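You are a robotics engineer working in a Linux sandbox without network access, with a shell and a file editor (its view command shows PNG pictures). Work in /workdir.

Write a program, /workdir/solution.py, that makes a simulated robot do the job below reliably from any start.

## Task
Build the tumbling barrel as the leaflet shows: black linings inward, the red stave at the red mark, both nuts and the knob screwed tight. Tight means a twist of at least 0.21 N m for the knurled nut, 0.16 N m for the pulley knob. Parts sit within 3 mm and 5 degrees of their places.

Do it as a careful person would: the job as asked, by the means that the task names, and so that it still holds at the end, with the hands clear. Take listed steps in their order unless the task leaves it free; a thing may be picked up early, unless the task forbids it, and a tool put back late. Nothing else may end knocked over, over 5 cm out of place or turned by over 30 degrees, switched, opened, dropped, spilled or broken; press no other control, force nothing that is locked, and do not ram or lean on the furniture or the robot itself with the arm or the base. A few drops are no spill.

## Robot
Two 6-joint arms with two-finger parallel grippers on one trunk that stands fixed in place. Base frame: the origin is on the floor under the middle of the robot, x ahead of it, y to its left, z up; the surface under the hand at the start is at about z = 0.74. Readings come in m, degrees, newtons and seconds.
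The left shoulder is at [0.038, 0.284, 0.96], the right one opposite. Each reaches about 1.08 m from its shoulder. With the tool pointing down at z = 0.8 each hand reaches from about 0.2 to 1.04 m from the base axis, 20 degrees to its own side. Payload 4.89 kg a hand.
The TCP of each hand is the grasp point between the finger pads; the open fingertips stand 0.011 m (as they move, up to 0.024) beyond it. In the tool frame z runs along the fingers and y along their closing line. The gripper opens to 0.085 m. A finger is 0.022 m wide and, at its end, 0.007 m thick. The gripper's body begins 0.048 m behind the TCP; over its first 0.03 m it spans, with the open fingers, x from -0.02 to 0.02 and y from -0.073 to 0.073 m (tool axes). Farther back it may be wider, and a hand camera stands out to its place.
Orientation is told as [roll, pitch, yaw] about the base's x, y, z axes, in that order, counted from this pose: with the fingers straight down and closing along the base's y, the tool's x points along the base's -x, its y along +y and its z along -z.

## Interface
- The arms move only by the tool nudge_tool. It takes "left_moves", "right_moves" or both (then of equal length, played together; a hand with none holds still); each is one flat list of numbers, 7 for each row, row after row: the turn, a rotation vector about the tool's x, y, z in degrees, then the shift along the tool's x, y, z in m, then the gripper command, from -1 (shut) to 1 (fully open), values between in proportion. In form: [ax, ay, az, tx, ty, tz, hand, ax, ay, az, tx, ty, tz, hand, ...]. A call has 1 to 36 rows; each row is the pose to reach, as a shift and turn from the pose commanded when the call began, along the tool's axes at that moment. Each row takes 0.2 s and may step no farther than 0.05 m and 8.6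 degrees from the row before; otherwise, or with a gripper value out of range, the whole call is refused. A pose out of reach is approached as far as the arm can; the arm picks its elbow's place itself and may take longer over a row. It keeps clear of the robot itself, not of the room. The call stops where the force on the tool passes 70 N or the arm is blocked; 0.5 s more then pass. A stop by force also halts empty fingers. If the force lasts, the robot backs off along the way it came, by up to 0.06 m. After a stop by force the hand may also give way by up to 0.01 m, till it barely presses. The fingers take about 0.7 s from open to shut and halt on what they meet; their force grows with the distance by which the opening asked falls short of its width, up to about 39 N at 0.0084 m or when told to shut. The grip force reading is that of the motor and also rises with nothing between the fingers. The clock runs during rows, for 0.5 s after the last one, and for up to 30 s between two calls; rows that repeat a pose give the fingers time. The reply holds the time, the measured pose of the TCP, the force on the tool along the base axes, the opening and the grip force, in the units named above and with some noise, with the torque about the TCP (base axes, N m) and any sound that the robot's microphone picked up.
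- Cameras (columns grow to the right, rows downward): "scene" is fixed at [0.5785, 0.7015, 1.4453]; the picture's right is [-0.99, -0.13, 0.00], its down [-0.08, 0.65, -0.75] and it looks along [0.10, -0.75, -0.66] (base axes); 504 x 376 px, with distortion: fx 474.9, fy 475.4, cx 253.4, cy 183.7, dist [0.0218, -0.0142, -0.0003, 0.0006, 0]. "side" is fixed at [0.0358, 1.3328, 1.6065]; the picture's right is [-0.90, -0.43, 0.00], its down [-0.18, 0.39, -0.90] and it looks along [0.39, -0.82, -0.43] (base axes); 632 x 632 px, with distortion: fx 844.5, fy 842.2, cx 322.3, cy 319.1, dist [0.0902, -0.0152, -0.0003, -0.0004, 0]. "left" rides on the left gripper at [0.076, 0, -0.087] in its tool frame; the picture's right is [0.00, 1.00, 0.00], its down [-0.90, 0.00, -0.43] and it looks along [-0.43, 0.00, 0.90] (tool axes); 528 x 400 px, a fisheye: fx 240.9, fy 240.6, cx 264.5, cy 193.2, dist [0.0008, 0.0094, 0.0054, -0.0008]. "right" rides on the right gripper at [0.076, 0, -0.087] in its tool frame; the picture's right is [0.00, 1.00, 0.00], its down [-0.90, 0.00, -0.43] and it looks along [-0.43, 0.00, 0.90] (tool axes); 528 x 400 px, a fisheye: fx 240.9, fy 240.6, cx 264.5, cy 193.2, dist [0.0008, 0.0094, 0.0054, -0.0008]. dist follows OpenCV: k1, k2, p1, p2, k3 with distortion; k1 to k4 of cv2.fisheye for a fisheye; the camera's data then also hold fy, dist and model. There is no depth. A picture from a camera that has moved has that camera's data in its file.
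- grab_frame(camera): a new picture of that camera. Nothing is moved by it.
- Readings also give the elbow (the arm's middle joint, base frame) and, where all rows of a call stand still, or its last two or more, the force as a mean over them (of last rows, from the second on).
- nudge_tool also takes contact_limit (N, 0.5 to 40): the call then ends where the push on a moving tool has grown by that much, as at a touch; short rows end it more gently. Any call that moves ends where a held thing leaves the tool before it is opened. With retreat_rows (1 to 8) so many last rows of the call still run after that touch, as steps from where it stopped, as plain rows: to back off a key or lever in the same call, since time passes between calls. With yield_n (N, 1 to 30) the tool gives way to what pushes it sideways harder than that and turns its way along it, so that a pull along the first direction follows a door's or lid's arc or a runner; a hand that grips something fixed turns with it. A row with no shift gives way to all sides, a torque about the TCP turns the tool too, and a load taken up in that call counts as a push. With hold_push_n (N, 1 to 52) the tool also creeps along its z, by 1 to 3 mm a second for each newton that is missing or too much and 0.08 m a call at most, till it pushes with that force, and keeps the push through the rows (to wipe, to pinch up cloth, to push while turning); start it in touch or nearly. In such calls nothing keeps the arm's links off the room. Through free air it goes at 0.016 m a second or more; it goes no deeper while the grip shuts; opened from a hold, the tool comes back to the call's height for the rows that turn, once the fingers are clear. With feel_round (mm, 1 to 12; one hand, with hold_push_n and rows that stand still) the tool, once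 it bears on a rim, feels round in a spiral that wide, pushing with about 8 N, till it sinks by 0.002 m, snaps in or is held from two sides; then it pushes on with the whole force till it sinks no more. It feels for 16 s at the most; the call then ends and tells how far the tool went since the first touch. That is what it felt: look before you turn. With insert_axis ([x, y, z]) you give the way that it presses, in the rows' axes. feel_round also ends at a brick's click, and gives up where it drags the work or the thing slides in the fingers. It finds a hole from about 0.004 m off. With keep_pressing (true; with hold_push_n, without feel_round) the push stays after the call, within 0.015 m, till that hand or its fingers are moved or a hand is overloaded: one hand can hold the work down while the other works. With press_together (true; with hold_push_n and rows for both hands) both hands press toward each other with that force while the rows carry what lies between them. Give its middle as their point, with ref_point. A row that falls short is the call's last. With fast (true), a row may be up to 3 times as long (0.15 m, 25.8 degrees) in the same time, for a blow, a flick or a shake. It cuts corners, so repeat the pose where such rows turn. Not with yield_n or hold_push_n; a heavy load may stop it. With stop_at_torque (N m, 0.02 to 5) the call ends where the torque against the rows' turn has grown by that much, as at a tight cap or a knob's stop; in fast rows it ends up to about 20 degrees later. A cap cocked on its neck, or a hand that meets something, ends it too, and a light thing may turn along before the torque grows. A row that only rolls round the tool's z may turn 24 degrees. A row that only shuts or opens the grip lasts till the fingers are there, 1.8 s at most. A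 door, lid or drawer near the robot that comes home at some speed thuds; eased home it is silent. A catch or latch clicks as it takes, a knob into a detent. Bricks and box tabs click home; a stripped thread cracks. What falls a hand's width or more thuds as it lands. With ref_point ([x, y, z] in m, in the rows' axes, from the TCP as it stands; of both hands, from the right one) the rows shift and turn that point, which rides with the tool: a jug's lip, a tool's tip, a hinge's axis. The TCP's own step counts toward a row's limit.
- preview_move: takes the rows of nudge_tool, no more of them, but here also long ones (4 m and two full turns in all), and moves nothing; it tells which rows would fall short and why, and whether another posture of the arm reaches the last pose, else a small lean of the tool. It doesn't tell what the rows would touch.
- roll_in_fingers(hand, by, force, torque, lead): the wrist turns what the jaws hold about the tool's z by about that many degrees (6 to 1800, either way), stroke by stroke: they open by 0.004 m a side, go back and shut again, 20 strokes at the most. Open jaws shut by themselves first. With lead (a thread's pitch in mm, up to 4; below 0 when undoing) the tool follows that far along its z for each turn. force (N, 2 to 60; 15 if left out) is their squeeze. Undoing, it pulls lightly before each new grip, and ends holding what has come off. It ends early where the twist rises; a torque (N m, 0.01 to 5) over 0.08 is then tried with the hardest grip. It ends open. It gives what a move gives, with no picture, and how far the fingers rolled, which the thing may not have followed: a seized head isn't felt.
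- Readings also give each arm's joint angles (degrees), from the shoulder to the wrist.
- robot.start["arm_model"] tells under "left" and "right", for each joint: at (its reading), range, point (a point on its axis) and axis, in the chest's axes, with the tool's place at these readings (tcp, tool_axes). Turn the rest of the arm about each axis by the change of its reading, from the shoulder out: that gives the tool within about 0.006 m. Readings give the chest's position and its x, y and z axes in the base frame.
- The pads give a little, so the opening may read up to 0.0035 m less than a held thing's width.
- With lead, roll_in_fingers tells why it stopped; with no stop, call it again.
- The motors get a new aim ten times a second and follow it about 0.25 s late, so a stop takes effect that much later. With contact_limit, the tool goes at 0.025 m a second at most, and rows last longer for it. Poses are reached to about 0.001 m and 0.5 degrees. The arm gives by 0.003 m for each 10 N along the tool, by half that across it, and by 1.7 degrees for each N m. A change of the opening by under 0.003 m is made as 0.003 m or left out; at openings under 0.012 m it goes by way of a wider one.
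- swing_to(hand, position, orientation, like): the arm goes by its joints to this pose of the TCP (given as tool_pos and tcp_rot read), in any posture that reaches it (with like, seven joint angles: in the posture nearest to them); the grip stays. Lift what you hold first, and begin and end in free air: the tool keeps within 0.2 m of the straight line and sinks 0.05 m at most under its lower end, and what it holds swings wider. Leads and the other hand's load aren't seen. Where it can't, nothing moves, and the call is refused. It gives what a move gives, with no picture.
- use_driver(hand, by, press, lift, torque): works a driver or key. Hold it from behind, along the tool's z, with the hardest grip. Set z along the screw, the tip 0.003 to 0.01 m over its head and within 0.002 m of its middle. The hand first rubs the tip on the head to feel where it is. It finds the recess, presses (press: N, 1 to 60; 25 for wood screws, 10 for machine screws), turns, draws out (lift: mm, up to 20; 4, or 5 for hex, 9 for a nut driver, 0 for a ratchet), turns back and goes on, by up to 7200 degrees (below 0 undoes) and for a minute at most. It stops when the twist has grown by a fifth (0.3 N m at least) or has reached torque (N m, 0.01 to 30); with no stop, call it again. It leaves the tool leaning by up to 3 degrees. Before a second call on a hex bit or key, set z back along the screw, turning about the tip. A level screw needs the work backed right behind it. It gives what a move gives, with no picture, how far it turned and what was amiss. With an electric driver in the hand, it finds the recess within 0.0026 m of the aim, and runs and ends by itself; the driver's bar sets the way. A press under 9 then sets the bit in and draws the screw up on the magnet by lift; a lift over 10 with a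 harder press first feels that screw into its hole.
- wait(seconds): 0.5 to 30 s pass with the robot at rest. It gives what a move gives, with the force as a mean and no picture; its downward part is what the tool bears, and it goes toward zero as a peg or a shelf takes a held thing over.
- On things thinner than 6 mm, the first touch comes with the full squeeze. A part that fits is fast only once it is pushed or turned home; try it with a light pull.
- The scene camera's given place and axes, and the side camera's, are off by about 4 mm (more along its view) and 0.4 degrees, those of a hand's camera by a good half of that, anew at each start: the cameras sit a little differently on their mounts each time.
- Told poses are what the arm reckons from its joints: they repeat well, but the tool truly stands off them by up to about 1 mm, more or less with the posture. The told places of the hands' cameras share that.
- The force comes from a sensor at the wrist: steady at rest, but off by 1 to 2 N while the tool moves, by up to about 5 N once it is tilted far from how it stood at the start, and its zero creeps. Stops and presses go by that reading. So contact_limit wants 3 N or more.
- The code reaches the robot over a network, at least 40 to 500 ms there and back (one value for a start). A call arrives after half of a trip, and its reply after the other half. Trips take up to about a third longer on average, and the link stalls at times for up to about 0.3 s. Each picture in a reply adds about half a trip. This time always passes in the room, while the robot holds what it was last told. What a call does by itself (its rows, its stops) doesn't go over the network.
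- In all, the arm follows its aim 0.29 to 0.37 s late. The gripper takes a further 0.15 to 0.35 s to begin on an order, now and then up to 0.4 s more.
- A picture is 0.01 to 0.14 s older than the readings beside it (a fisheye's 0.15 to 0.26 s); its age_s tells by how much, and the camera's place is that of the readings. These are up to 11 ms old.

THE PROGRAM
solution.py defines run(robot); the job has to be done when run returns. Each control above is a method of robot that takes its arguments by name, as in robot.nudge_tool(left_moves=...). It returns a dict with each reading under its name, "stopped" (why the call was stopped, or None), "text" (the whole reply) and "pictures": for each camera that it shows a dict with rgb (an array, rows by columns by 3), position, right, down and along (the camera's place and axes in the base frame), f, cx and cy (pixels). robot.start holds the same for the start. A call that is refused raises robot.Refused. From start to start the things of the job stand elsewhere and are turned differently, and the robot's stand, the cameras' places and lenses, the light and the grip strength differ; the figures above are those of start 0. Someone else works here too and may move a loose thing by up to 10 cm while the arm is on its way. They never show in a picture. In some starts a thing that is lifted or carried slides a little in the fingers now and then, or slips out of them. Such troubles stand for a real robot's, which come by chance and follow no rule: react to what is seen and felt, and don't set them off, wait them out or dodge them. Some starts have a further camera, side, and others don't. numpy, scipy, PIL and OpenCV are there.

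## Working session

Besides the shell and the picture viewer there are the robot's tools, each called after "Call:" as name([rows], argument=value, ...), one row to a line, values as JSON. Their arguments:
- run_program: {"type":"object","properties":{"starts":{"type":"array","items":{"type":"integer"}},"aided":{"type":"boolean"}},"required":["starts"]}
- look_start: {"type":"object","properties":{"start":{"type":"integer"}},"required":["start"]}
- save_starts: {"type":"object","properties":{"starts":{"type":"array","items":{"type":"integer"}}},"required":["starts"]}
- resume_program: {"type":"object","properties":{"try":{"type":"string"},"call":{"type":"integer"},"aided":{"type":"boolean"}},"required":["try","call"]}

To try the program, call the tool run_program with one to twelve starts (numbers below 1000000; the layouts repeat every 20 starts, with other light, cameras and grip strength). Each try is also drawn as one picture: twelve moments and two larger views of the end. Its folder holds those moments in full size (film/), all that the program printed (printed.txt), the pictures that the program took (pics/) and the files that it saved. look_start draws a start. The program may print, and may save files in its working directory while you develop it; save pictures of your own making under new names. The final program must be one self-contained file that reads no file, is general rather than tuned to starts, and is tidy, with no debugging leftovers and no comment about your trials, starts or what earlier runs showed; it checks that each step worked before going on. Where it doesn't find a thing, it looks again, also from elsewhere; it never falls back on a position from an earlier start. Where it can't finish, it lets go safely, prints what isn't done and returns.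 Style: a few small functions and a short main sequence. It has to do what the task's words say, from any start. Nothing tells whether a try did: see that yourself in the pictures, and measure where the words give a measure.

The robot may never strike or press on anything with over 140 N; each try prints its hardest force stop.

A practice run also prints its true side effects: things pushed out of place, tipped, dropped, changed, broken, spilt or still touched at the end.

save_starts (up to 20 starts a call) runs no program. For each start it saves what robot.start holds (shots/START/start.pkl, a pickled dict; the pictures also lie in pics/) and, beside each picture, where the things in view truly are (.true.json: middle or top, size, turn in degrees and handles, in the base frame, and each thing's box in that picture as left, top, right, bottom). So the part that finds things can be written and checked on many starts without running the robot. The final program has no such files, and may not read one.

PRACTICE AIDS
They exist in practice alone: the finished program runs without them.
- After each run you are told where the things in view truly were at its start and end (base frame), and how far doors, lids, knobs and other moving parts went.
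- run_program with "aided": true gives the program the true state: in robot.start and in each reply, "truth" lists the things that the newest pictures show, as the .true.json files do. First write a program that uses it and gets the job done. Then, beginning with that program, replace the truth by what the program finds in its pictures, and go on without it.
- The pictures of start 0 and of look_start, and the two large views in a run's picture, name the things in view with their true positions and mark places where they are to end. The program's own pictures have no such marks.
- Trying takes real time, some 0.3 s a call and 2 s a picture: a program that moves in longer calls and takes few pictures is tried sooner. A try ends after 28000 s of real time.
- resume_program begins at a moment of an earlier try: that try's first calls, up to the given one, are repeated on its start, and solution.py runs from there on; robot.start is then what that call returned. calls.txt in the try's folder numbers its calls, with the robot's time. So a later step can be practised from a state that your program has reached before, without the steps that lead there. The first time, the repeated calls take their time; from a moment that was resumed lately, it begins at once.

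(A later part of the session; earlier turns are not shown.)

Call:
run_program(starts=[6,10,11,12,13,14,15,16,17,18,19,0], aided=true)

```text
start 6: the program ran to its end; ended at 1327 s after 679 calls; force stops 0; side effects: none; picture: runs/022_start6/film.png
truly, at the start (base frame, m): barrel foot middle [0.709, -0.002, 0.824], turned 80.0 degrees; barrel stave middle [0.628, 0.302, 0.806], turned 75.0 degrees; barrel stave middle [0.677, 0.289, 0.806], turned 75.0 degrees; barrel stave middle [0.725, 0.276, 0.806], turned 75.0 degrees; barrel stave middle [0.774, 0.264, 0.806], turned 75.0 degrees; red hatch stave middle [0.608, 0.224, 0.806], turned 75.0 degrees; barrel stave middle [0.657, 0.212, 0.806], turned 75.0 degrees; barrel stave middle [0.705, 0.199, 0.806], turned 75.0 degrees; barrel stave middle [0.753, 0.186, 0.806], turned 75.0 degrees; lifter bar middle [0.679, 0.356, 0.8], turned -105.0 degrees; lifter bar middle [0.756, 0.335, 0.8], turned -105.0 degrees; barrel top plate middle [0.727, -0.248, 0.776], turned -87.0 degrees; nylon spacer middle [0.526, 0.182, 0.744], turned -13.0 degrees; nylon spacer middle [0.543, -0.07, 0.744], turned 156.0 degrees; belt pulley middle [0.796, -0.495, 0.748], turned -101.0 degrees; knurled nut middle [0.577, -0.347, 0.746], turned -91.0 degrees
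truly, at the end (base frame, m): barrel foot middle [0.709, -0.003, 0.824], turned 80.0 degrees; barrel stave middle [0.722, -0.064, 0.812], turned -169.0 degrees; barrel stave middle [0.762, -0.037, 0.812], turned -123.0 degrees; barrel stave middle [0.697, 0.059, 0.812], turned 12.0 degrees; barrel stave middle [0.648, -0.016, 0.812], turned 102.0 degrees; red hatch stave middle [0.771, 0.01, 0.812], turned -78.0 degrees; barrel stave middle [0.657, 0.032, 0.812], turned 57.0 degrees; barrel stave middle [0.744, 0.05, 0.812], turned -33.0 degrees; barrel stave middle [0.675, -0.055, 0.812], turned 147.0 degrees; lifter bar middle [0.704, -0.032, 0.806], turned -101.0 degrees; lifter bar middle [0.715, 0.027, 0.806], turned -101.0 degrees; barrel top plate middle [0.71, -0.003, 0.9], turned -101.0 degrees; nylon spacer middle [0.726, 0.081, 0.886], turned -69.0 degrees; nylon spacer middle [0.693, -0.086, 0.886], turned 111.0 degrees; belt pulley middle [0.71, -0.003, 0.914], turned -11.0 degrees; knurled nut middle [0.694, -0.086, 0.897], turned -15.0 degrees
Trouble with the spacer: the fingers missed the spacer.
The barrel is built.
calls 679 t 1326.5 views 69

start 10: the program ran to its end; ended at 430 s after 246 calls; force stops 0; side effects: none; picture: runs/022_start10/film.png
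truly, at the start (base frame, m): barrel foot middle [0.724, -0.016, 0.824], turned -84.0 degrees; barrel stave middle [0.619, 0.251, 0.806], turned 91.0 degrees; barrel stave middle [0.669, 0.252, 0.806], turned 91.0 degrees; barrel stave middle [0.719, 0.253, 0.806], turned 91.0 degrees; barrel stave middle [0.769, 0.254, 0.806], turned 91.0 degrees; red hatch stave middle [0.621, 0.171, 0.806], turned 91.0 degrees; barrel stave middle [0.671, 0.172, 0.806], turned 91.0 degrees; barrel stave middle [0.721, 0.173, 0.806], turned 91.0 degrees; barrel stave middle [0.771, 0.174, 0.806], turned 91.0 degrees; lifter bar middle [0.652, 0.316, 0.8], turned -89.0 degrees; lifter bar middle [0.732, 0.318, 0.8], turned -89.0 degrees; barrel top plate middle [0.748, -0.256, 0.776], turned -92.0 degrees; nylon spacer middle [0.54, -0.03, 0.744], turned 36.0 degrees; nylon spacer middle [0.486, 0.048, 0.744], turned -16.0 degrees; belt pulley middle [0.867, -0.428, 0.748], turned 147.0 degrees; knurled nut middle [0.605, -0.273, 0.746], turned 54.0 degrees
truly, at the end (base frame, m): barrel foot middle [0.724, -0.016, 0.824], turned -84.0 degrees; barrel stave middle [0.742, 0.044, 0.812], turned -16.0 degrees; barrel stave middle [0.694, 0.039, 0.812], turned 29.0 degrees; barrel stave middle [0.708, -0.077, 0.812], turned 164.0 degrees; barrel stave middle [0.755, -0.072, 0.812], turned -151.0 degrees; red hatch stave middle [0.669, -0.046, 0.812], turned 119.0 degrees; barrel stave middle [0.785, -0.035, 0.812], turned -106.0 degrees; barrel stave middle [0.688, 0.118, 0.762], turned 120.0 degrees; barrel stave middle [0.78, 0.013, 0.812], turned -61.0 degrees; lifter bar middle [0.721, 0.014, 0.806], turned -84.0 degrees; lifter bar middle [0.728, -0.046, 0.806], turned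 -84.0 degrees; barrel top plate middle [0.748, -0.256, 0.776], turned -92.0 degrees; nylon spacer middle [0.54, -0.03, 0.744], turned 36.0 degrees; nylon spacer middle [0.486, 0.048, 0.744], turned -16.0 degrees; belt pulley middle [0.867, -0.428, 0.748], turned 147.0 degrees; knurled nut middle [0.605, -0.273, 0.746], turned 54.0 degrees
Trouble with a stave: the stave has slipped out of the fingers.
Trouble with a stave: the stave has slid in the fingers.
Traceback (most recent call last):
  File "solution.py", line 1271, in run
    try: _run(Spy(robot))
         ~~~~^^^^^^^^^^^^
  File "solution.py", line 1167, in run
    if not carry_out(step, bench):
           ~~~~~~~~~^^^^^^^^^^^^^
  File "solution.py", line 1259, in carry_out
    return _carry(step,bench)
  File "solution.py", line 1147, in carry_out
    action()
    ~~~~~~^^
  File "solution.py", line 1088, in <lambda>
    return f"a {kind.name}", left, seat, lambda: set_post(left, bench, kind, seat)
                                                 ~~~~~~~~^^^^^^^^^^^^^^^^^^^^^^^^^
  File "solution.py", line 1024, in set_post
    draw_post(arm, bench, *bench.stock[0], seat)
                           ~~~~~~~~~~~^^^
IndexError: list index out of range

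calls 246 t 430.4 views 42

start 11: the program ran to its end; ended at 1220 s after 648 calls; force stops 0; side effects: none; picture: runs/022_start11/film.png
truly, at the start (base frame, m): barrel foot middle [0.616, 0.016, 0.824], turned -88.0 degrees; barrel stave middle [0.533, 0.294, 0.806], turned 82.0 degrees; barrel stave middle [0.583, 0.287, 0.806], turned 82.0 degrees; barrel stave middle [0.632, 0.28, 0.806], turned 82.0 degrees; barrel stave middle [0.682, 0.273, 0.806], turned 82.0 degrees; red hatch stave middle [0.522, 0.214, 0.806], turned 82.0 degrees; barrel stave middle [0.572, 0.207, 0.806], turned 82.0 degrees; barrel stave middle [0.621, 0.2, 0.806], turned 82.0 degrees; barrel stave middle [0.671, 0.193, 0.806], turned 82.0 degrees; lifter bar middle [0.577, 0.353, 0.8], turned -98.0 degrees; lifter bar middle [0.656, 0.342, 0.8], turned -98.0 degrees; barrel top plate middle [0.677, -0.25, 0.776], turned 77.0 degrees; nylon spacer middle [0.47, 0.092, 0.744], turned 33.0 degrees; nylon spacer middle [0.481, -0.18, 0.744], turned -82.0 degrees; belt pulley middle [0.501, -0.433, 0.748], turned -118.0 degrees; knurled nut middle [0.464, -0.251, 0.746], turned -58.0 degrees
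truly, at the end (base frame, m): barrel foot middle [0.616, 0.016, 0.824], turned -89.0 degrees; barrel stave middle [0.59, 0.074, 0.812], turned 24.0 degrees; barrel stave middle [0.556, 0.038, 0.812], turned 69.0 degrees; barrel stave middle [0.674, -0.006, 0.812], turned -111.0 degrees; barrel stave middle [0.642, -0.041, 0.812], turned -156.0 degrees; red hatch stave middle [0.558, -0.01, 0.812], turned 114.0 degrees; barrel stave middle [0.673, 0.043, 0.812], turned -66.0 degrees; barrel stave middle [0.593, -0.043, 0.812], turned 159.0 degrees; barrel stave middle [0.638, 0.075, 0.812], turned -21.0 degrees; lifter bar middle [0.615, 0.046, 0.806], turned -88.0 degrees; lifter bar middle [0.616, -0.014, 0.806], turned -89.0 degrees; barrel top plate middle [0.615, 0.016, 0.9], turned 91.0 degrees; nylon spacer middle [0.617, -0.069, 0.886], turned 114.0 degrees; nylon spacer middle [0.613, 0.1, 0.886], turned -67.0 degrees; belt pulley middle [0.615, 0.016, 0.914], turned -88.0 degrees; knurled nut middle [0.617, -0.069, 0.897], turned 31.0 degrees
Trouble with a stave: the stave has slid in the fingers.
Trouble with a stave: the stave has slid in the fingers.
Trouble with a stave: the stave has slid in the fingers.
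The barrel is built.
calls 648 t 1220.2 views 76

start 12: the program ran to its end; ended at 1534 s after 785 calls; force stops 0; side effects: none; picture: runs/022_start12/film.png
truly, at the start (base frame, m): barrel foot middle [0.767, -0.054, 0.824], turned -86.0 degrees; barrel stave middle [0.718, 0.223, 0.806], turned 110.0 degrees; barrel stave middle [0.765, 0.24, 0.806], turned 110.0 degrees; barrel stave middle [0.812, 0.257, 0.806], turned 110.0 degrees; barrel stave middle [0.859, 0.274, 0.806], turned 110.0 degrees; red hatch stave middle [0.745, 0.148, 0.806], turned 110.0 degrees; barrel stave middle [0.792, 0.165, 0.806], turned 110.0 degrees; barrel stave middle [0.839, 0.182, 0.806], turned 110.0 degrees; barrel stave middle [0.886, 0.199, 0.806], turned 110.0 degrees; lifter bar middle [0.729, 0.296, 0.8], turned -70.0 degrees; lifter bar middle [0.804, 0.323, 0.8], turned -70.0 degrees; barrel top plate middle [0.802, -0.376, 0.776], turned 83.0 degrees; nylon spacer middle [0.711, -0.201, 0.744], turned -63.0 degrees; nylon spacer middle [0.624, 0.029, 0.744], turned -147.0 degrees; belt pulley middle [0.636, -0.57, 0.748], turned -139.0 degrees; knurled nut middle [0.764, -0.218, 0.746], turned 177.0 degrees
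truly, at the end (base frame, m): barrel foot middle [0.701, -0.035, 0.824], turned -82.0 degrees; barrel stave middle [0.669, 0.02, 0.812], turned 31.0 degrees; barrel stave middle [0.639, -0.019, 0.812], turned 75.0 degrees; barrel stave middle [0.755, -0.003, 0.812], turned -60.0 degrees; barrel stave middle [0.734, -0.088, 0.812], turned -149.0 degrees; red hatch stave middle [0.646, -0.067, 0.812], turned 121.0 degrees; barrel stave middle [0.762, -0.05, 0.812], turned -105.0 degrees; barrel stave middle [0.685, -0.096, 0.812], turned 165.0 degrees; barrel stave middle [0.716, 0.026, 0.812], turned -15.0 degrees; lifter bar middle [0.696, -0.005, 0.806], turned -82.0 degrees; lifter bar middle [0.705, -0.065, 0.806], turned -82.0 degrees; barrel top plate middle [0.7, -0.035, 0.9], turned 98.0 degrees; nylon spacer middle [0.689, 0.049, 0.886], turned -168.0 degrees; nylon spacer middle [0.712, -0.119, 0.886], turned -118.0 degrees; belt pulley middle [0.7, -0.035, 0.914], turned -86.0 degrees; knurled nut middle [0.712, -0.119, 0.897], turned -98.0 degrees
Trouble with bringing the foot within reach: the fingers missed the spacer.
Trouble with the spacer: something is in the way to the spacer.
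Trouble with the spacer: something is in the way to the spacer.
The barrel is built.
calls 785 t 1534.0 views 92

start 13: the program ran to its end; ended at 1464 s after 658 calls; force stops 0; side effects: none; picture: runs/022_start13/film.png
truly, at the start (base frame, m): barrel foot middle [0.607, -0.064, 0.824], turned -77.0 degrees; barrel stave middle [0.499, 0.209, 0.806], turned 113.0 degrees; barrel stave middle [0.545, 0.229, 0.806], turned 113.0 degrees; barrel stave middle [0.591, 0.249, 0.806], turned 113.0 degrees; barrel stave middle [0.637, 0.269, 0.806], turned 113.0 degrees; red hatch stave middle [0.531, 0.136, 0.806], turned 113.0 degrees; barrel stave middle [0.577, 0.156, 0.806], turned 113.0 degrees; barrel stave middle [0.623, 0.175, 0.806], turned 113.0 degrees; barrel stave middle [0.669, 0.195, 0.806], turned 113.0 degrees; lifter bar middle [0.506, 0.283, 0.8], turned -67.0 degrees; lifter bar middle [0.579, 0.315, 0.8], turned -67.0 degrees; barrel top plate middle [0.653, -0.308, 0.776], turned -92.0 degrees; nylon spacer middle [0.435, -0.08, 0.744], turned -30.0 degrees; nylon spacer middle [0.452, -0.283, 0.744], turned -93.0 degrees; belt pulley middle [0.634, -0.502, 0.748], turned 151.0 degrees; knurled nut middle [0.499, -0.279, 0.746], turned 117.0 degrees
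truly, at the end (base frame, m): barrel foot middle [0.608, -0.064, 0.824], turned -77.0 degrees; barrel stave middle [0.572, -0.012, 0.812], turned 35.0 degrees; barrel stave middle [0.545, -0.054, 0.812], turned 80.0 degrees; barrel stave middle [0.658, -0.027, 0.812], turned -55.0 degrees; barrel stave middle [0.645, -0.115, 0.812], turned -145.0 degrees; red hatch stave middle [0.556, -0.1, 0.812], turned 125.0 degrees; barrel stave middle [0.67, -0.073, 0.812], turned -100.0 degrees; barrel stave middle [0.597, -0.126, 0.812], turned 170.0 degrees; barrel stave middle [0.618, -0.002, 0.812], turned -10.0 degrees; lifter bar middle [0.602, -0.035, 0.806], turned -77.0 degrees; lifter bar middle [0.614, -0.094, 0.806], turned -77.0 degrees; barrel top plate middle [0.608, -0.064, 0.9], turned -78.0 degrees; nylon spacer middle [0.626, -0.147, 0.886], turned -65.0 degrees; nylon spacer middle [0.59, 0.019, 0.886], turned -75.0 degrees; belt pulley middle [0.608, -0.064, 0.914], turned -172.0 degrees; knurled nut middle [0.627, -0.147, 0.897], turned -160.0 degrees
Trouble with the spacer: the spacer is no longer where it was.
The barrel is built.
calls 658 t 1463.6 views 67

start 14: the program ran to its end; ended at 1323 s after 676 calls; force stops 0; side effects: none; picture: runs/022_start14/film.png
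truly, at the start (base frame, m): barrel foot middle [0.796, -0.078, 0.824], turned -93.0 degrees; barrel stave middle [0.752, 0.233, 0.806], turned 91.0 degrees; barrel stave middle [0.802, 0.234, 0.806], turned 91.0 degrees; barrel stave middle [0.852, 0.236, 0.806], turned 91.0 degrees; barrel stave middle [0.902, 0.237, 0.806], turned 91.0 degrees; red hatch stave middle [0.755, 0.153, 0.806], turned 91.0 degrees; barrel stave middle [0.805, 0.154, 0.806], turned 91.0 degrees; barrel stave middle [0.854, 0.156, 0.806], turned 91.0 degrees; barrel stave middle [0.904, 0.157, 0.806], turned 91.0 degrees; lifter bar middle [0.786, 0.299, 0.8], turned -89.0 degrees; lifter bar middle [0.866, 0.301, 0.8], turned -89.0 degrees; barrel top plate middle [0.835, -0.317, 0.776], turned -7.0 degrees; nylon spacer middle [0.687, -0.224, 0.744], turned 72.0 degrees; nylon spacer middle [0.598, -0.068, 0.744], turned -76.0 degrees; belt pulley middle [0.616, -0.536, 0.748], turned 4.0 degrees; knurled nut middle [0.643, -0.31, 0.746], turned 146.0 degrees
truly, at the end (base frame, m): barrel foot middle [0.712, -0.02, 0.824], turned -93.0 degrees; barrel stave middle [0.69, 0.039, 0.812], turned 19.0 degrees; barrel stave middle [0.655, 0.008, 0.812], turned 64.0 degrees; barrel stave middle [0.771, 0.001, 0.812], turned -70.0 degrees; barrel stave middle [0.686, -0.077, 0.812], turned 154.0 degrees; red hatch stave middle [0.653, -0.042, 0.812], turned 110.0 degrees; barrel stave middle [0.739, 0.037, 0.812], turned -25.0 degrees; barrel stave middle [0.733, -0.08, 0.812], turned -160.0 degrees; barrel stave middle [0.768, -0.047, 0.812], turned -116.0 degrees; lifter bar middle [0.713, 0.01, 0.806], turned -93.0 degrees; lifter bar middle [0.71, -0.05, 0.806], turned -93.0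 degrees; barrel top plate middle [0.712, -0.019, 0.9], turned -94.0 degrees; nylon spacer middle [0.707, -0.105, 0.886], turned 71.0 degrees; nylon spacer middle [0.716, 0.066, 0.886], turned -68.0 degrees; belt pulley middle [0.712, -0.019, 0.914], turned 83.0 degrees; knurled nut middle [0.716, 0.065, 0.897], turned -135.0 degrees
The barrel is built.
calls 676 t 1322.9 views 75

start 15: the program ran to its end; ended at 1757 s after 885 calls; force stops 0; side effects: none; picture: runs/022_start15/film.png
truly, at the start (base frame, m): barrel foot middle [0.753, -0.017, 0.824], turned 179.0 degrees; barrel stave middle [0.614, 0.236, 0.806], turned 114.0 degrees; barrel stave middle [0.659, 0.256, 0.806], turned 114.0 degrees; barrel stave middle [0.705, 0.276, 0.806], turned 114.0 degrees; barrel stave middle [0.751, 0.297, 0.806], turned 114.0 degrees; red hatch stave middle [0.646, 0.163, 0.806], turned 114.0 degrees; barrel stave middle [0.692, 0.183, 0.806], turned 114.0 degrees; barrel stave middle [0.738, 0.203, 0.806], turned 114.0 degrees; barrel stave middle [0.783, 0.224, 0.806], turned 114.0 degrees; lifter bar middle [0.619, 0.31, 0.8], turned -66.0 degrees; lifter bar middle [0.692, 0.342, 0.8], turned -66.0 degrees; barrel top plate middle [0.729, -0.251, 0.776], turned -94.0 degrees; nylon spacer middle [0.587, 0.024, 0.744], turned -1.0 degrees; nylon spacer middle [0.83, -0.394, 0.744], turned 147.0 degrees; belt pulley middle [0.678, -0.471, 0.748], turned 56.0 degrees; knurled nut middle [0.555, -0.24, 0.746], turned -82.0 degrees
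truly, at the end (base frame, m): barrel foot middle [0.72, -0.006, 0.824], turned 179.0 degrees; barrel stave middle [0.778, 0.018, 0.812], turned -69.0 degrees; barrel stave middle [0.746, 0.052, 0.812], turned -23.0 degrees; barrel stave middle [0.662, -0.03, 0.812], turned 112.0 degrees; barrel stave middle [0.696, -0.064, 0.812], turned 156.0 degrees; red hatch stave middle [0.696, 0.053, 0.812], turned 22.0 degrees; barrel stave middle [0.778, -0.03, 0.812], turned -113.0 degrees; barrel stave middle [0.662, 0.019, 0.812], turned 67.0 degrees; barrel stave middle [0.743, -0.064, 0.812], turned -158.0 degrees; lifter bar middle [0.75, -0.006, 0.806], turned -1.0 degrees; lifter bar middle [0.69, -0.006, 0.806], turned -1.0 degrees; barrel top plate middle [0.72, -0.005, 0.9], turned -1.0 degrees; nylon spacer middle [0.805, -0.007, 0.886], turned -20.0 degrees; nylon spacer middle [0.635, -0.004, 0.886], turned 170.0 degrees; belt pulley middle [0.72, -0.005, 0.914], turned 85.0 degrees; knurled nut middle [0.805, -0.007, 0.897], turned -15.0 degrees
Trouble with a stave: the stave has slipped out of the fingers.
Trouble with a stave: the stave has slipped out of the fingers.
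Trouble with a stave: the stave has slid in the fingers.
Trouble with the nut: the nut has slipped out of the fingers.
Trouble with the pulley: the pulley has slipped out of the fingers.
Trouble with the pulley: the pulley has slid in the fingers.
The barrel is built.
calls 885 t 1756.6 views 111

start 16: the program ran to its end; ended at 1127 s after 604 calls; force stops 0; side effects: none; picture: runs/022_start16/film.png
truly, at the start (base frame, m): barrel foot middle [0.721, -0.016, 0.824], turned -89.0 degrees; barrel stave middle [0.647, 0.306, 0.806], turned 66.0 degrees; barrel stave middle [0.693, 0.286, 0.806], turned 66.0 degrees; barrel stave middle [0.739, 0.266, 0.806], turned 66.0 degrees; barrel stave middle [0.785, 0.245, 0.806], turned 66.0 degrees; red hatch stave middle [0.615, 0.233, 0.806], turned 66.0 degrees; barrel stave middle [0.661, 0.213, 0.806], turned 66.0 degrees; barrel stave middle [0.707, 0.192, 0.806], turned 66.0 degrees; barrel stave middle [0.752, 0.172, 0.806], turned 66.0 degrees; lifter bar middle [0.706, 0.351, 0.8], turned -114.0 degrees; lifter bar middle [0.779, 0.319, 0.8], turned -114.0 degrees; barrel top plate middle [0.826, -0.296, 0.776], turned -89.0 degrees; nylon spacer middle [0.574, -0.134, 0.744], turned -27.0 degrees; nylon spacer middle [0.897, -0.099, 0.744], turned -160.0 degrees; belt pulley middle [0.575, -0.368, 0.748], turned 74.0 degrees; knurled nut middle [0.664, -0.152, 0.746], turned -179.0 degrees
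truly, at the end (base frame, m): barrel foot middle [0.721, -0.016, 0.824], turned -89.0 degrees; barrel stave middle [0.663, 0.007, 0.812], turned 69.0 degrees; barrel stave middle [0.695, 0.042, 0.812], turned 24.0 degrees; barrel stave middle [0.781, -0.038, 0.812], turned -111.0 degrees; barrel stave middle [0.778, 0.011, 0.812], turned -66.0 degrees; red hatch stave middle [0.664, -0.041, 0.812], turned 114.0 degrees; barrel stave middle [0.7, -0.075, 0.812], turned 159.0 degrees; barrel stave middle [0.748, -0.073, 0.812], turned -156.0 degrees; barrel stave middle [0.743, 0.043, 0.812], turned -21.0 degrees; lifter bar middle [0.721, 0.014, 0.806], turned -88.0 degrees; lifter bar middle [0.722, -0.046, 0.806], turned -88.0 degrees; barrel top plate middle [0.721, -0.016, 0.9], turned -89.0 degrees; nylon spacer middle [0.719, 0.07, 0.886], turned -27.0 degrees; nylon spacer middle [0.722, -0.101, 0.886], turned -176.0 degrees; belt pulley middle [0.721, -0.016, 0.914], turned 87.0 degrees; knurled nut middle [0.723, -0.101, 0.897], turned -114.0 degrees
The barrel is built.
calls 604 t 1127.3 views 60

start 17: the program ran to its end; ended at 1165 s after 654 calls; force stops 0; side effects: none; picture: runs/022_start17/film.png
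truly, at the start (base frame, m): barrel foot middle [0.729, 0.007, 0.824], turned -90.0 degrees; barrel stave middle [0.653, 0.31, 0.806], turned 84.0 degrees; barrel stave middle [0.703, 0.305, 0.806], turned 84.0 degrees; barrel stave middle [0.752, 0.299, 0.806], turned 84.0 degrees; barrel stave middle [0.802, 0.294, 0.806], turned 84.0 degrees; red hatch stave middle [0.645, 0.23, 0.806], turned 84.0 degrees; barrel stave middle [0.694, 0.225, 0.806], turned 84.0 degrees; barrel stave middle [0.744, 0.22, 0.806], turned 84.0 degrees; barrel stave middle [0.794, 0.215, 0.806], turned 84.0 degrees; lifter bar middle [0.694, 0.371, 0.8], turned -96.0 degrees; lifter bar middle [0.774, 0.363, 0.8], turned -96.0 degrees; barrel top plate middle [0.716, -0.249, 0.776], turned -71.0 degrees; nylon spacer middle [0.588, 0.003, 0.744], turned 95.0 degrees; nylon spacer middle [0.659, -0.454, 0.744], turned -157.0 degrees; belt pulley middle [0.589, -0.485, 0.748], turned -164.0 degrees; knurled nut middle [0.548, -0.197, 0.746], turned 51.0 degrees
truly, at the end (base frame, m): barrel foot middle [0.729, 0.008, 0.824], turned -91.0 degrees; barrel stave middle [0.706, 0.067, 0.812], turned 22.0 degrees; barrel stave middle [0.671, 0.032, 0.812], turned 67.0 degrees; barrel stave middle [0.788, -0.017, 0.812], turned -113.0 degrees; barrel stave middle [0.753, -0.051, 0.812], turned -158.0 degrees; red hatch stave middle [0.671, -0.016, 0.812], turned 112.0 degrees; barrel stave middle [0.787, 0.031, 0.812], turned -68.0 degrees; barrel stave middle [0.705, -0.051, 0.812], turned 157.0 degrees; barrel stave middle [0.754, 0.065, 0.812], turned -23.0 degrees; lifter bar middle [0.73, 0.037, 0.806], turned -90.0 degrees; lifter bar middle [0.729, -0.023, 0.806], turned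 -90.0 degrees; barrel top plate middle [0.729, 0.008, 0.9], turned -91.0 degrees; nylon spacer middle [0.728, -0.078, 0.886], turned 57.0 degrees; nylon spacer middle [0.73, 0.092, 0.886], turned 160.0 degrees; belt pulley middle [0.729, 0.008, 0.914], turned -95.0 degrees; knurled nut middle [0.729, -0.077, 0.897], turned 125.0 degrees
The barrel is built.
calls 654 t 1165.5 views 66

start 18: the program ran to its end; ended at 1359 s after 716 calls; force stops 0; side effects: none; picture: runs/022_start18/film.png
truly, at the start (base frame, m): barrel foot middle [0.583, -0.002, 0.824], turned -83.0 degrees; barrel stave middle [0.586, 0.256, 0.806], turned 102.0 degrees; barrel stave middle [0.635, 0.267, 0.806], turned 102.0 degrees; barrel stave middle [0.683, 0.278, 0.806], turned 102.0 degrees; barrel stave middle [0.732, 0.288, 0.806], turned 102.0 degrees; red hatch stave middle [0.603, 0.178, 0.806], turned 102.0 degrees; barrel stave middle [0.652, 0.189, 0.806], turned 102.0 degrees; barrel stave middle [0.7, 0.199, 0.806], turned 102.0 degrees; barrel stave middle [0.749, 0.21, 0.806], turned 102.0 degrees; lifter bar middle [0.606, 0.327, 0.8], turned -78.0 degrees; lifter bar middle [0.684, 0.344, 0.8], turned -78.0 degrees; barrel top plate middle [0.678, -0.3, 0.776], turned 175.0 degrees; nylon spacer middle [0.441, 0.187, 0.744], turned 58.0 degrees; nylon spacer middle [0.43, 0.003, 0.744], turned 77.0 degrees; belt pulley middle [0.469, -0.385, 0.748], turned 61.0 degrees; knurled nut middle [0.512, -0.233, 0.746], turned -8.0 degrees
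truly, at the end (base frame, m): barrel foot middle [0.583, -0.001, 0.824], turned -83.0 degrees; barrel stave middle [0.551, 0.054, 0.812], turned 29.0 degrees; barrel stave middle [0.522, 0.016, 0.812], turned 74.0 degrees; barrel stave middle [0.614, -0.056, 0.812], turned -151.0 degrees; barrel stave middle [0.644, -0.017, 0.812], turned -106.0 degrees; red hatch stave middle [0.528, -0.032, 0.812], turned 119.0 degrees; barrel stave middle [0.637, 0.031, 0.812], turned -60.0 degrees; barrel stave middle [0.566, -0.062, 0.812], turned 164.0 degrees; barrel stave middle [0.599, 0.059, 0.812], turned -16.0 degrees; lifter bar middle [0.579, 0.028, 0.806], turned -83.0 degrees; lifter bar middle [0.586, -0.031, 0.806], turned -83.0 degrees; barrel top plate middle [0.583, -0.001, 0.9], turned 96.0 degrees; nylon spacer middle [0.592, -0.086, 0.886], turned 66.0 degrees; nylon spacer middle [0.573, 0.083, 0.886], turned 90.0 degrees; belt pulley middle [0.583, -0.001, 0.914], turned 96.0 degrees; knurled nut middle [0.593, -0.086, 0.897], turned 73.0 degrees
Trouble with a stave: the stave has slid in the fingers.
Trouble with the spacer: the fingers missed the spacer.
Trouble with the pulley: the pulley has slid in the fingers.
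The barrel is built.
calls 716 t 1358.6 views 78

start 19: the program ran to its end; ended at 654 s after 366 calls; force stops 0; side effects: none; picture: runs/022_start19/film.png
truly, at the start (base frame, m): barrel foot middle [0.822, -0.025, 0.824], turned 84.0 degrees; barrel stave middle [0.727, 0.272, 0.806], turned 93.0 degrees; barrel stave middle [0.777, 0.274, 0.806], turned 93.0 degrees; barrel stave middle [0.827, 0.276, 0.806], turned 93.0 degrees; barrel stave middle [0.877, 0.279, 0.806], turned 93.0 degrees; red hatch stave middle [0.731, 0.192, 0.806], turned 93.0 degrees; barrel stave middle [0.781, 0.194, 0.806], turned 93.0 degrees; barrel stave middle [0.831, 0.196, 0.806], turned 93.0 degrees; barrel stave middle [0.881, 0.199, 0.806], turned 93.0 degrees; lifter bar middle [0.759, 0.338, 0.8], turned -87.0 degrees; lifter bar middle [0.839, 0.342, 0.8], turned -87.0 degrees; barrel top plate middle [0.841, -0.262, 0.776], turned 1.0 degrees; nylon spacer middle [0.663, -0.048, 0.744], turned -111.0 degrees; nylon spacer middle [0.652, 0.044, 0.744], turned 122.0 degrees; belt pulley middle [0.792, -0.426, 0.748], turned -116.0 degrees; knurled nut middle [0.692, -0.244, 0.746], turned 44.0 degrees
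truly, at the end (base frame, m): barrel foot middle [0.718, -0.005, 0.824], turned 85.0 degrees; barrel stave middle [0.658, -0.024, 0.812], turned 107.0 degrees; barrel stave middle [0.689, -0.061, 0.812], turned 152.0 degrees; barrel stave middle [0.64, -0.183, 0.8], turned 62.0 degrees; barrel stave middle [0.701, 0.055, 0.812], turned 17.0 degrees; red hatch stave middle [0.779, 0.014, 0.812], turned -73.0 degrees; barrel stave middle [0.765, 0.193, 0.767], turned 87.0 degrees; barrel stave middle [0.748, 0.051, 0.812], turned -28.0 degrees; barrel stave middle [0.663, 0.025, 0.812], turned 62.0 degrees; lifter bar middle [0.715, -0.035, 0.806], turned -95.0 degrees; lifter bar middle [0.721, 0.025, 0.806], turned -95.0 degrees; barrel top plate middle [0.841, -0.262, 0.776], turned 1.0 degrees; nylon spacer middle [0.614, 0.032, 0.744], turned -122.0 degrees; nylon spacer middle [0.626, 0.057, 0.744], turned 108.0 degrees; belt pulley middle [0.792, -0.426, 0.748], turned -116.0 degrees; knurled nut middle [0.692, -0.244, 0.746], turned 44.0 degrees
Trouble with bringing the foot within reach: the fingers missed the spacer.
Trouble with bringing the foot within reach: something is in the way to the spacer.
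Trouble with a stave: the stave has slid in the fingers.
Trouble with a stave: the stave has slid in the fingers.
Trouble with a stave: the stave has slid in the fingers.
Trouble with a stave: the stave has slipped out of the fingers.
Trouble with a stave: the stave has slipped out of the fingers.
Traceback (most recent call last):
  File "solution.py", line 1271, in run
    try: _run(Spy(robot))
         ~~~~^^^^^^^^^^^^
  File "solution.py", line 1167, in run
    if not carry_out(step, bench):
           ~~~~~~~~~^^^^^^^^^^^^^
  File "solution.py", line 1259, in carry_out
    return _carry(step,bench)
  File "solution.py", line 1147, in carry_out
    action()
    ~~~~~~^^
  File "solution.py", line 1088, in <lambda>
    return f"a {kind.name}", left, seat, lambda: set_post(left, bench, kind, seat)
                                                 ~~~~~~~~^^^^^^^^^^^^^^^^^^^^^^^^^
  File "solution.py", line 1024, in set_post
    draw_post(arm, bench, *bench.stock[0], seat)
                           ~~~~~~~~~~~^^^
IndexError: list index out of range

calls 366 t 653.6 views 69

start 0: the program ran to its end; ended at 758 s after 393 calls; force stops 0; side effects: barrel stave on the floor; picture: runs/022_start0/film.png
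truly, at the start (base frame, m): barrel foot middle [0.779, -0.047, 0.824], turned -89.0 degrees; barrel stave middle [0.669, 0.235, 0.806], turned 103.0 degrees; barrel stave middle [0.717, 0.246, 0.806], turned 103.0 degrees; barrel stave middle [0.766, 0.258, 0.806], turned 103.0 degrees; barrel stave middle [0.815, 0.269, 0.806], turned 103.0 degrees; red hatch stave middle [0.686, 0.157, 0.806], turned 103.0 degrees; barrel stave middle [0.735, 0.168, 0.806], turned 103.0 degrees; barrel stave middle [0.784, 0.18, 0.806], turned 103.0 degrees; barrel stave middle [0.833, 0.191, 0.806], turned 103.0 degrees; lifter bar middle [0.688, 0.307, 0.8], turned -77.0 degrees; lifter bar middle [0.766, 0.324, 0.8], turned -77.0 degrees; barrel top plate middle [0.841, -0.343, 0.776], turned -87.0 degrees; nylon spacer middle [0.591, 0.014, 0.744], turned 117.0 degrees; nylon spacer middle [0.688, -0.197, 0.744], turned 82.0 degrees; belt pulley middle [0.597, -0.475, 0.748], turned -9.0 degrees; knurled nut middle [0.695, -0.352, 0.746], turned -25.0 degrees
truly, at the end (base frame, m): barrel foot middle [0.72, -0.009, 0.824], turned -90.0 degrees; barrel stave middle [0.744, 0.049, 0.812], turned -22.0 degrees; barrel stave middle [0.696, 0.05, 0.812], turned 23.0 degrees; barrel stave middle [0.342, -0.42, 0.005], turned 8.0 degrees; barrel stave middle [0.697, -0.067, 0.812], turned 158.0 degrees; red hatch stave middle [0.662, -0.033, 0.812], turned 113.0 degrees; barrel stave middle [0.779, -0.032, 0.812], turned -112.0 degrees; barrel stave middle [0.746, -0.07, 0.812], turned -157.0 degrees; barrel stave middle [0.778, 0.016, 0.812], turned -67.0 degrees; lifter bar middle [0.72, 0.021, 0.806], turned -90.0 degrees; lifter bar middle [0.721, -0.039, 0.806],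 turned -90.0 degrees; barrel top plate middle [0.841, -0.343, 0.776], turned -87.0 degrees; nylon spacer middle [0.582, 0.114, 0.744], turned 117.0 degrees; nylon spacer middle [0.688, -0.197, 0.744], turned 82.0 degrees; belt pulley middle [0.597, -0.475, 0.748], turned -9.0 degrees; knurled nut middle [0.695, -0.352, 0.746], turned -25.0 degrees
Trouble with a stave: the stave has slid in the fingers.
Trouble with a stave: the stave has slid in the fingers.
Trouble with a stave: something is in the way of the stave.
Trouble with a stave: something is in the way of the stave.
Trouble with a stave: the stave has slipped out of the fingers.
Trouble with a stave: the stave does not go home.
Traceback (most recent call last):
  File "solution.py", line 1271, in run
    try: _run(Spy(robot))
         ~~~~^^^^^^^^^^^^
  File "solution.py", line 1167, in run
    if not carry_out(step, bench):
           ~~~~~~~~~^^^^^^^^^^^^^
  File "solution.py", line 1259, in carry_out
    return _carry(step,bench)
  File "solution.py", line 1147, in carry_out
    action()
    ~~~~~~^^
  File "solution.py", line 1088, in <lambda>
    return f"a {kind.name}", left, seat, lambda: set_post(left, bench, kind, seat)
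                                                 ~~~~~~~~^^^^^^^^^^^^^^^^^^^^^^^^^
  File "solution.py", line 1024, in set_post
    draw_post(arm, bench, *bench.stock[0], seat)
                           ~~~~~~~~~~~^^^
IndexError: list index out of range

calls 393 t 757.7 views 66
```

```bash
cd /workdir && for s in 10 15 19 0; do echo "=== $s"; grep -B5 -A1 "slipped out" runs/022_start$s/log.txt | sed 's/  */ /g;s/-0\.0\b/0/g;s/\b0\.0\b/0/g' | grep -v "fit draw_post\|TROUBLE\|PRINT" | cut -c1-150; done
```

```text
=== 10
99 168 look 20 draw_post [720.0 172.6 927.9|-0.1 0 -88.3] 
101 172 feel close_on [-0.1 -0.1 -0.2|-0.1 0 0.2] F [ 0.2 -0.2 1. ] w 0.034
102 173 grip 0.01 F [ 0.1 -0.2 0.7] 28.8
104 176 STOP stopped in row 4 (left hand): the held thing left the tool; the commanded pose is now the measured one
113 188 look 21 measure_barrel [743.1 18.4 1049.9|0.1 0 -118.1] 
=== 15
234 456 look 36 draw_post [691.2 183.8 928.5|0.1 -0.2 114.1] 
236 460 feel close_on [-1.0 0.1 0.4|0.1 -0.2 0] F [0.1 0.7 0.3] w 0.0339
237 462 grip 0.0101 F [0.3 0.6 0.2] 28.3
238 464 STOP stopped in row 3 (left hand): the held thing left the tool; the commanded pose is now the measured one
245 480 look 37 measure_barrel [739.0 29.8 1050.3|0.1 0 -117.6] 
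--
257 502 look 41 draw_post [691.7 183.9 928.0|-0.1 0 114.0] 
259 506 feel close_on [0.3 0.1 -0.3|-0.1 0 0] F [-0.2 0.5 0.9] w 0.0343
260 508 grip 0.0101 F [-0.3 0.2 0.6] 27.8
261 509 STOP stopped in row 3 (left hand): the held thing left the tool; the commanded pose is now the measured one
268 526 look 42 measure_barrel [739.4 29.6 1050.0|0.2 0.2 -117.7] 
--
505 980 look 75 pick_up [647.2 -391.6 825.1|-0.1 -0.2 -19.8] 
505 980 search sight m0.87 d [-1.9 -0.2 0|0 0 0] at [645.6 -392.7 740.0|0 0 0]
507 984 feel close_on [-0.1 0.8 -0.2|-0.1 -0.2 0.2] F [-0.3 1.2 0.7] w 0.0497
508 986 grip 0.028 F [-0.6 1.4 1. ] 28.0
510 988 STOP stopped in row 1 (right hand): the held thing left the tool; the commanded pose is now the measured one
517 1001 look 76 measure_barrel [695.9 26.4 1050.1|-0.1 0.1 -53.0] 
--
709 1395 search sight m0.97 d [0.3 -0.3 0|0 0 -0.7] at [678.7 -380.4 740.0|0 0 115.7]
711 1399 feel close_on [0.5 -0.3 -0.1|0 0 -0.1] F [0.5 1.3 0.3] w 0.0788
712 1402 grip 0.0553 F [0.2 1.1 0.3] 27.6
714 1407 STOP stopped in row 14 (right hand): the held thing left the tool; the commanded pose is now the measured one
714 1407 SOUND heard: thud
721 1419 look 92 measure_barrel [696.2 26.3 1050.5|0 0 -52.8] 
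=== 19
268 477 fit has_slid m1.00 d [-6.8 0 0|0 0 0] 
271 482 free_spot -> [ 0.6436 -0.1733 0.74 ]
272 484 STOP stopped in row 10 (left hand): the held thing left the tool; the commanded pose is now the measured one
272 484 SOUND heard: thud
279 498 look 54 measure_barrel [736.5 30.4 1050.5|0 0.1 -117.9] 
--
291 518 look 58 draw_post [780.6 194.1 927.9|0.1 0.2 92.5] 
293 521 feel close_on [0.1 0.4 0|0.1 0 0] F [-0.1 -0.9 0.4] w 0.0344
294 523 grip 0.0099 F [ 0.1 -1. 0.7] 40.8
296 526 STOP stopped in row 5 (left hand): the held thing left the tool; the commanded pose is now the measured one
303 540 look 59 measure_barrel [737.1 30.2 1049.9|-0.1 -0.2 -117.6] 
=== 0
267 482 feel set_post [0.5 -1.1 11.1|-0.1 0 -0.3] F [ 0.5 -0.5 0. ] w 0.0099
270 488 free_spot -> [ 0.5997 -0.1525 0.74 ]
271 490 STOP stopped in row 7 (left hand): the held thing left the tool; the commanded pose is now the measured one
271 490 SOUND heard: thud
272 491 SOUND heard: thud, thud
```

```bash
cd /workdir && ls && wc -l dev/*.py && cat dev/p1_core.py
```

```text
cal0.pkl
dev
dev_019
dev_old
f1.py
f10.py
f11.py
f12.py
f13.py
f14.py
f15.py
f16.py
f17.py
f18.py
f19.py
f2.py
f20.py
f21.py
f22.py
f23.py
f3.py
f4.py
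f5.py
f6.py
f7.py
f8.py
f9.py
fitdev.py
geo.py
lay.py
lg.sh
mk.sh
mont.py
moves.py
off.py
pics
runs
shots
solution.py
start0
truth.py
turns.sh
v
   38 dev/base0.py
  103 dev/dbg.py
   41 dev/e1.py
   38 dev/e10.py
   37 dev/e11.py
   43 dev/e2.py
   21 dev/e3.py
   19 dev/e4.py
   35 dev/e5.py
   35 dev/e6.py
   19 dev/e7.py
   29 dev/e8.py
   27 dev/e9.py
  204 dev/p1_core.py
  218 dev/p2_see.py
   77 dev/p3_models.py
  253 dev/p4_find.py
  223 dev/p5_hand.py
  196 dev/p6_steps.py
 1656 total
"""Builds the tumbling barrel: lifter bars, staves, top plate, spacers, nuts, pulley and knob.

Lengths are in metres and angles in degrees. A pose is [x, y, z, lean_x, lean_y, yaw]: the
thing stands upright (a tool points down), is turned by yaw and is then leant about x and y.
"""
import copy
from collections import namedtuple

import cv2
import numpy as np
from scipy import ndimage
from scipy.optimize import least_squares
from scipy.spatial.transform import Rotation

TABLE = 0.74
TOOL_DOWN = np.diag([-1.0, 1.0, -1.0])
CAMERA_PLACE = np.array([0.076, 0.0, -0.087])
CAMERA_AXES = np.array([[0, -0.9032, -0.4293], [1, 0, 0], [0, -0.4293, 0.9032]])
UP, YAW = np.eye(6)[[2, 5]]


class Trouble(Exception):
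    """A step did not work."""


# ---------------------------------------------------------------- geometry

def turn(vector):
    return Rotation.from_rotvec(vector, degrees=True).as_matrix()


def wrap(angle, period=360):
    return (angle + period / 2) % period - period / 2


def heading(angle):
    return np.array([np.cos(np.radians(angle)), np.sin(np.radians(angle))])


def bearing(vector):
    return np.degrees(np.arctan2(vector[1], vector[0]))


def apart(a, b):
    """The distance between two places as seen from above."""
    return np.linalg.norm(np.asarray(a)[..., :2] - np.asarray(b)[..., :2], axis=-1)


def pose_at(xy, z, yaw=0.0, lean=(0.0, 0.0)):
    return np.array([xy[0], xy[1], z, lean[0], lean[1], yaw], float)


def spin(pose):
    """The rotation of a thing that stands at this pose."""
    return turn([pose[3], pose[4], 0]) @ turn([0, 0, pose[5]])


def tool_axes(pose):
    return spin(pose) @ TOOL_DOWN


def pose_of(position, rotation, near_yaw=0.0):
    """The pose with this place and spin."""
    lean = np.cross([0, 0, 1], rotation[:, 2])
    lean *= np.degrees(np.arctan2(np.linalg.norm(lean), rotation[2, 2])) / (np.linalg.norm(lean) + 1e-12)
    yaw = bearing((turn(lean).T @ rotation)[:, 0])
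    return np.array([*position, lean[0], lean[1], near_yaw + wrap(yaw - near_yaw)])


def to_world(pose, points):
    return np.asarray(points) @ spin(pose).T + pose[:3]


def compose(frame, pose):
    """A pose that is given in this frame, as seen from outside it."""
    return pose_of(to_world(frame, pose[:3]), spin(frame) @ spin(pose), frame[5] + pose[5])


def inverse(pose):
    return pose_of(-pose[:3] @ spin(pose), spin(pose).T, -pose[5])


def backed(pose, distance):
    """A tool pose drawn back along the fingers."""
    return compose(pose, distance * UP)


# ---------------------------------------------------------------- arms

class Arm:
    """One arm with its gripper and camera."""

    def __init__(self, robot, side):
        self.robot, self.side = robot, side
        self.base = np.add(robot.start["arm_model"][side]["point"][0], robot.start["chest position"])
        self.inward = 1 if side == "right" else -1
        self.opening, self.load, self.wall = 0.085, None, -np.inf
        self.camera_error, self.tint = np.zeros(6), None
        self.note(robot.start)

    def note(self, reply, aim=None):
        """Takes in the readings. The aim is the pose last commanded; where unknown, the measured one."""
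        rotation = Rotation.from_euler("xyz", reply[self.side + "_tcp_rot"], degrees=True).as_matrix()
        joints = reply[self.side + "_joint angles"]
        self.pose = pose_of(reply[self.side + "_tool_pos"], rotation, self.inward * (joints[0] - joints[6]))
        self.force = np.array(reply[self.side + "_ft_force"])
        self.twist = reply[self.side + "_torque"][2]
        self.width = reply[self.side + "_grip_width"]
        self.aim = self.pose if aim is None or reply["stopped"] else aim
        if self.load is not None and "left the tool" in (reply["stopped"] or ""):
            raise Trouble(f"the {self.load[0].name} has slipped out of the fingers")
        return reply["stopped"]

    def swing(self, place):
        """The bearing of the arm's plane with the wrist at this place; also the middle of the hand's roll."""
        return bearing(place[:3] - self.base) - self.inward * np.degrees(np.arcsin(min(1, 0.134 / apart(place, self.base))))

    def easiest(self, pose, period=360):
        """Of the poses that differ by whole periods of yaw, the one that twists the wrist least."""
        return pose + YAW * (self.swing(pose) + wrap(pose[5] - self.swing(pose), period) - pose[5])

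    def wrist(self, pose):
        """The three wrist joints at a pose; None if it is out of reach or they would touch the wall."""
        along = tool_axes(pose)[:, 2]
        hand = pose[:3] - 0.242 * along
        swing = self.swing(hand)
        left = np.append(heading(swing + 90), 0)
        link = np.cross(along, left)
        middle = hand - 0.1 * link / np.linalg.norm(link)
        joints = np.array([middle - 0.127 * self.inward * left, middle, hand])
        reach = np.linalg.norm(np.cross(joints[0] - self.base, left))
        if 0.2 < reach < 0.811 and abs(pose[5] - swing) < 168 and joints[:, 1].min() > self.wall + 0.07:
            return joints
        return None

    def within_reach(self, pose):
        """The pose, drawn toward the middle of the arm's range as far as is needed to reach it."""
        middle = self.base[:2] + (0.3, 0.15 * self.inward)
        for _ in range(80):
            if self.wrist(pose) is not None:
                break
            pose = pose + pose_at(0.004 * heading(bearing(middle - pose[:2])), 0)
        return pose

    def play(self, poses, **options):
        """One call with a row for each pose. Returns why it was stopped, if it was."""
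        if any(self.wrist(pose) is None for pose in poses[-1:] if pose is not self.aim):
            raise Trouble(f"the {self.side} arm cannot reach {np.round(poses[-1], 3)}")
        axes, grip = tool_axes(self.aim), 2 * self.opening / 0.085 - 1
        rows = [[*Rotation.from_matrix(axes.T @ tool_axes(p)).as_rotvec(degrees=True),
                 *(axes.T @ (p[:3] - self.aim[:3])), grip] for p in poses]
        reply = self.robot.nudge_tool(**{self.side + "_moves": np.ravel(rows).tolist()}, **options)
        return self.note(reply, None if "hold_push_n" in options else poses[-1])

    def rows_to(self, *poses, step=0.04, roll=8):
        rows, last = [], self.aim
        for pose in poses:
            change = pose - last
            count = int(np.ceil(max(np.linalg.norm(change[:3]) / step, np.linalg.norm(change[3:]) / roll, 1e-6)))
            rows += [last + change * (i + 1) / count for i in range(count)]
            last = pose
        return rows

    def go(self, *poses, step=0.04, roll=8):
        """Moves through free air by way of these poses."""
        if any(self.wrist(pose) is None for pose in poses):
            raise Trouble(f"the {self.side} arm cannot reach {np.round(poses[-1], 3)}")
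        rows = self.rows_to(*poses, step=step, roll=roll)
        for part in np.array_split(rows, int(np.ceil(len(rows) / 34))):
            stopped = self.play(part)
            if stopped:
                raise Trouble(stopped)

    def travel(self, pose, height=1.0):
        """Rises to a safe height, crosses over and comes down to the pose."""
        self.go(*[self.within_reach(end + max(0, height - end[2]) * UP) for end in (self.aim, pose)], pose)

    def feel(self, pose, step=0.002, limit=6):
        """Moves gently toward the pose. Returns why it was stopped, if it touched something."""
        rows = self.rows_to(pose, step=step)
        for part in np.array_split(rows, int(np.ceil(len(rows) / 34))):
            stopped = self.play(part, contact_limit=limit)
            if stopped:
                return stopped
        return None

    def grip(self, opening):
        self.opening = float(np.clip(opening, 0, 0.085))
        self.play([self.aim])
        return self.width

    def rest(self):
        self.note(self.robot.wait(seconds=0.5), self.aim)

    def settle(self):
        """Comes to rest in free air and makes up for any gap between the aim and the true pose."""
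        wanted = self.aim
        self.rest()
        miss = self.pose - wanted
        miss *= np.abs(miss) > [0.0007] * 3 + [0.35] * 3
        if miss.any() and self.wrist(wanted) is not None:
            self.aim = wanted + miss
            self.go(wanted)
            self.rest()
```

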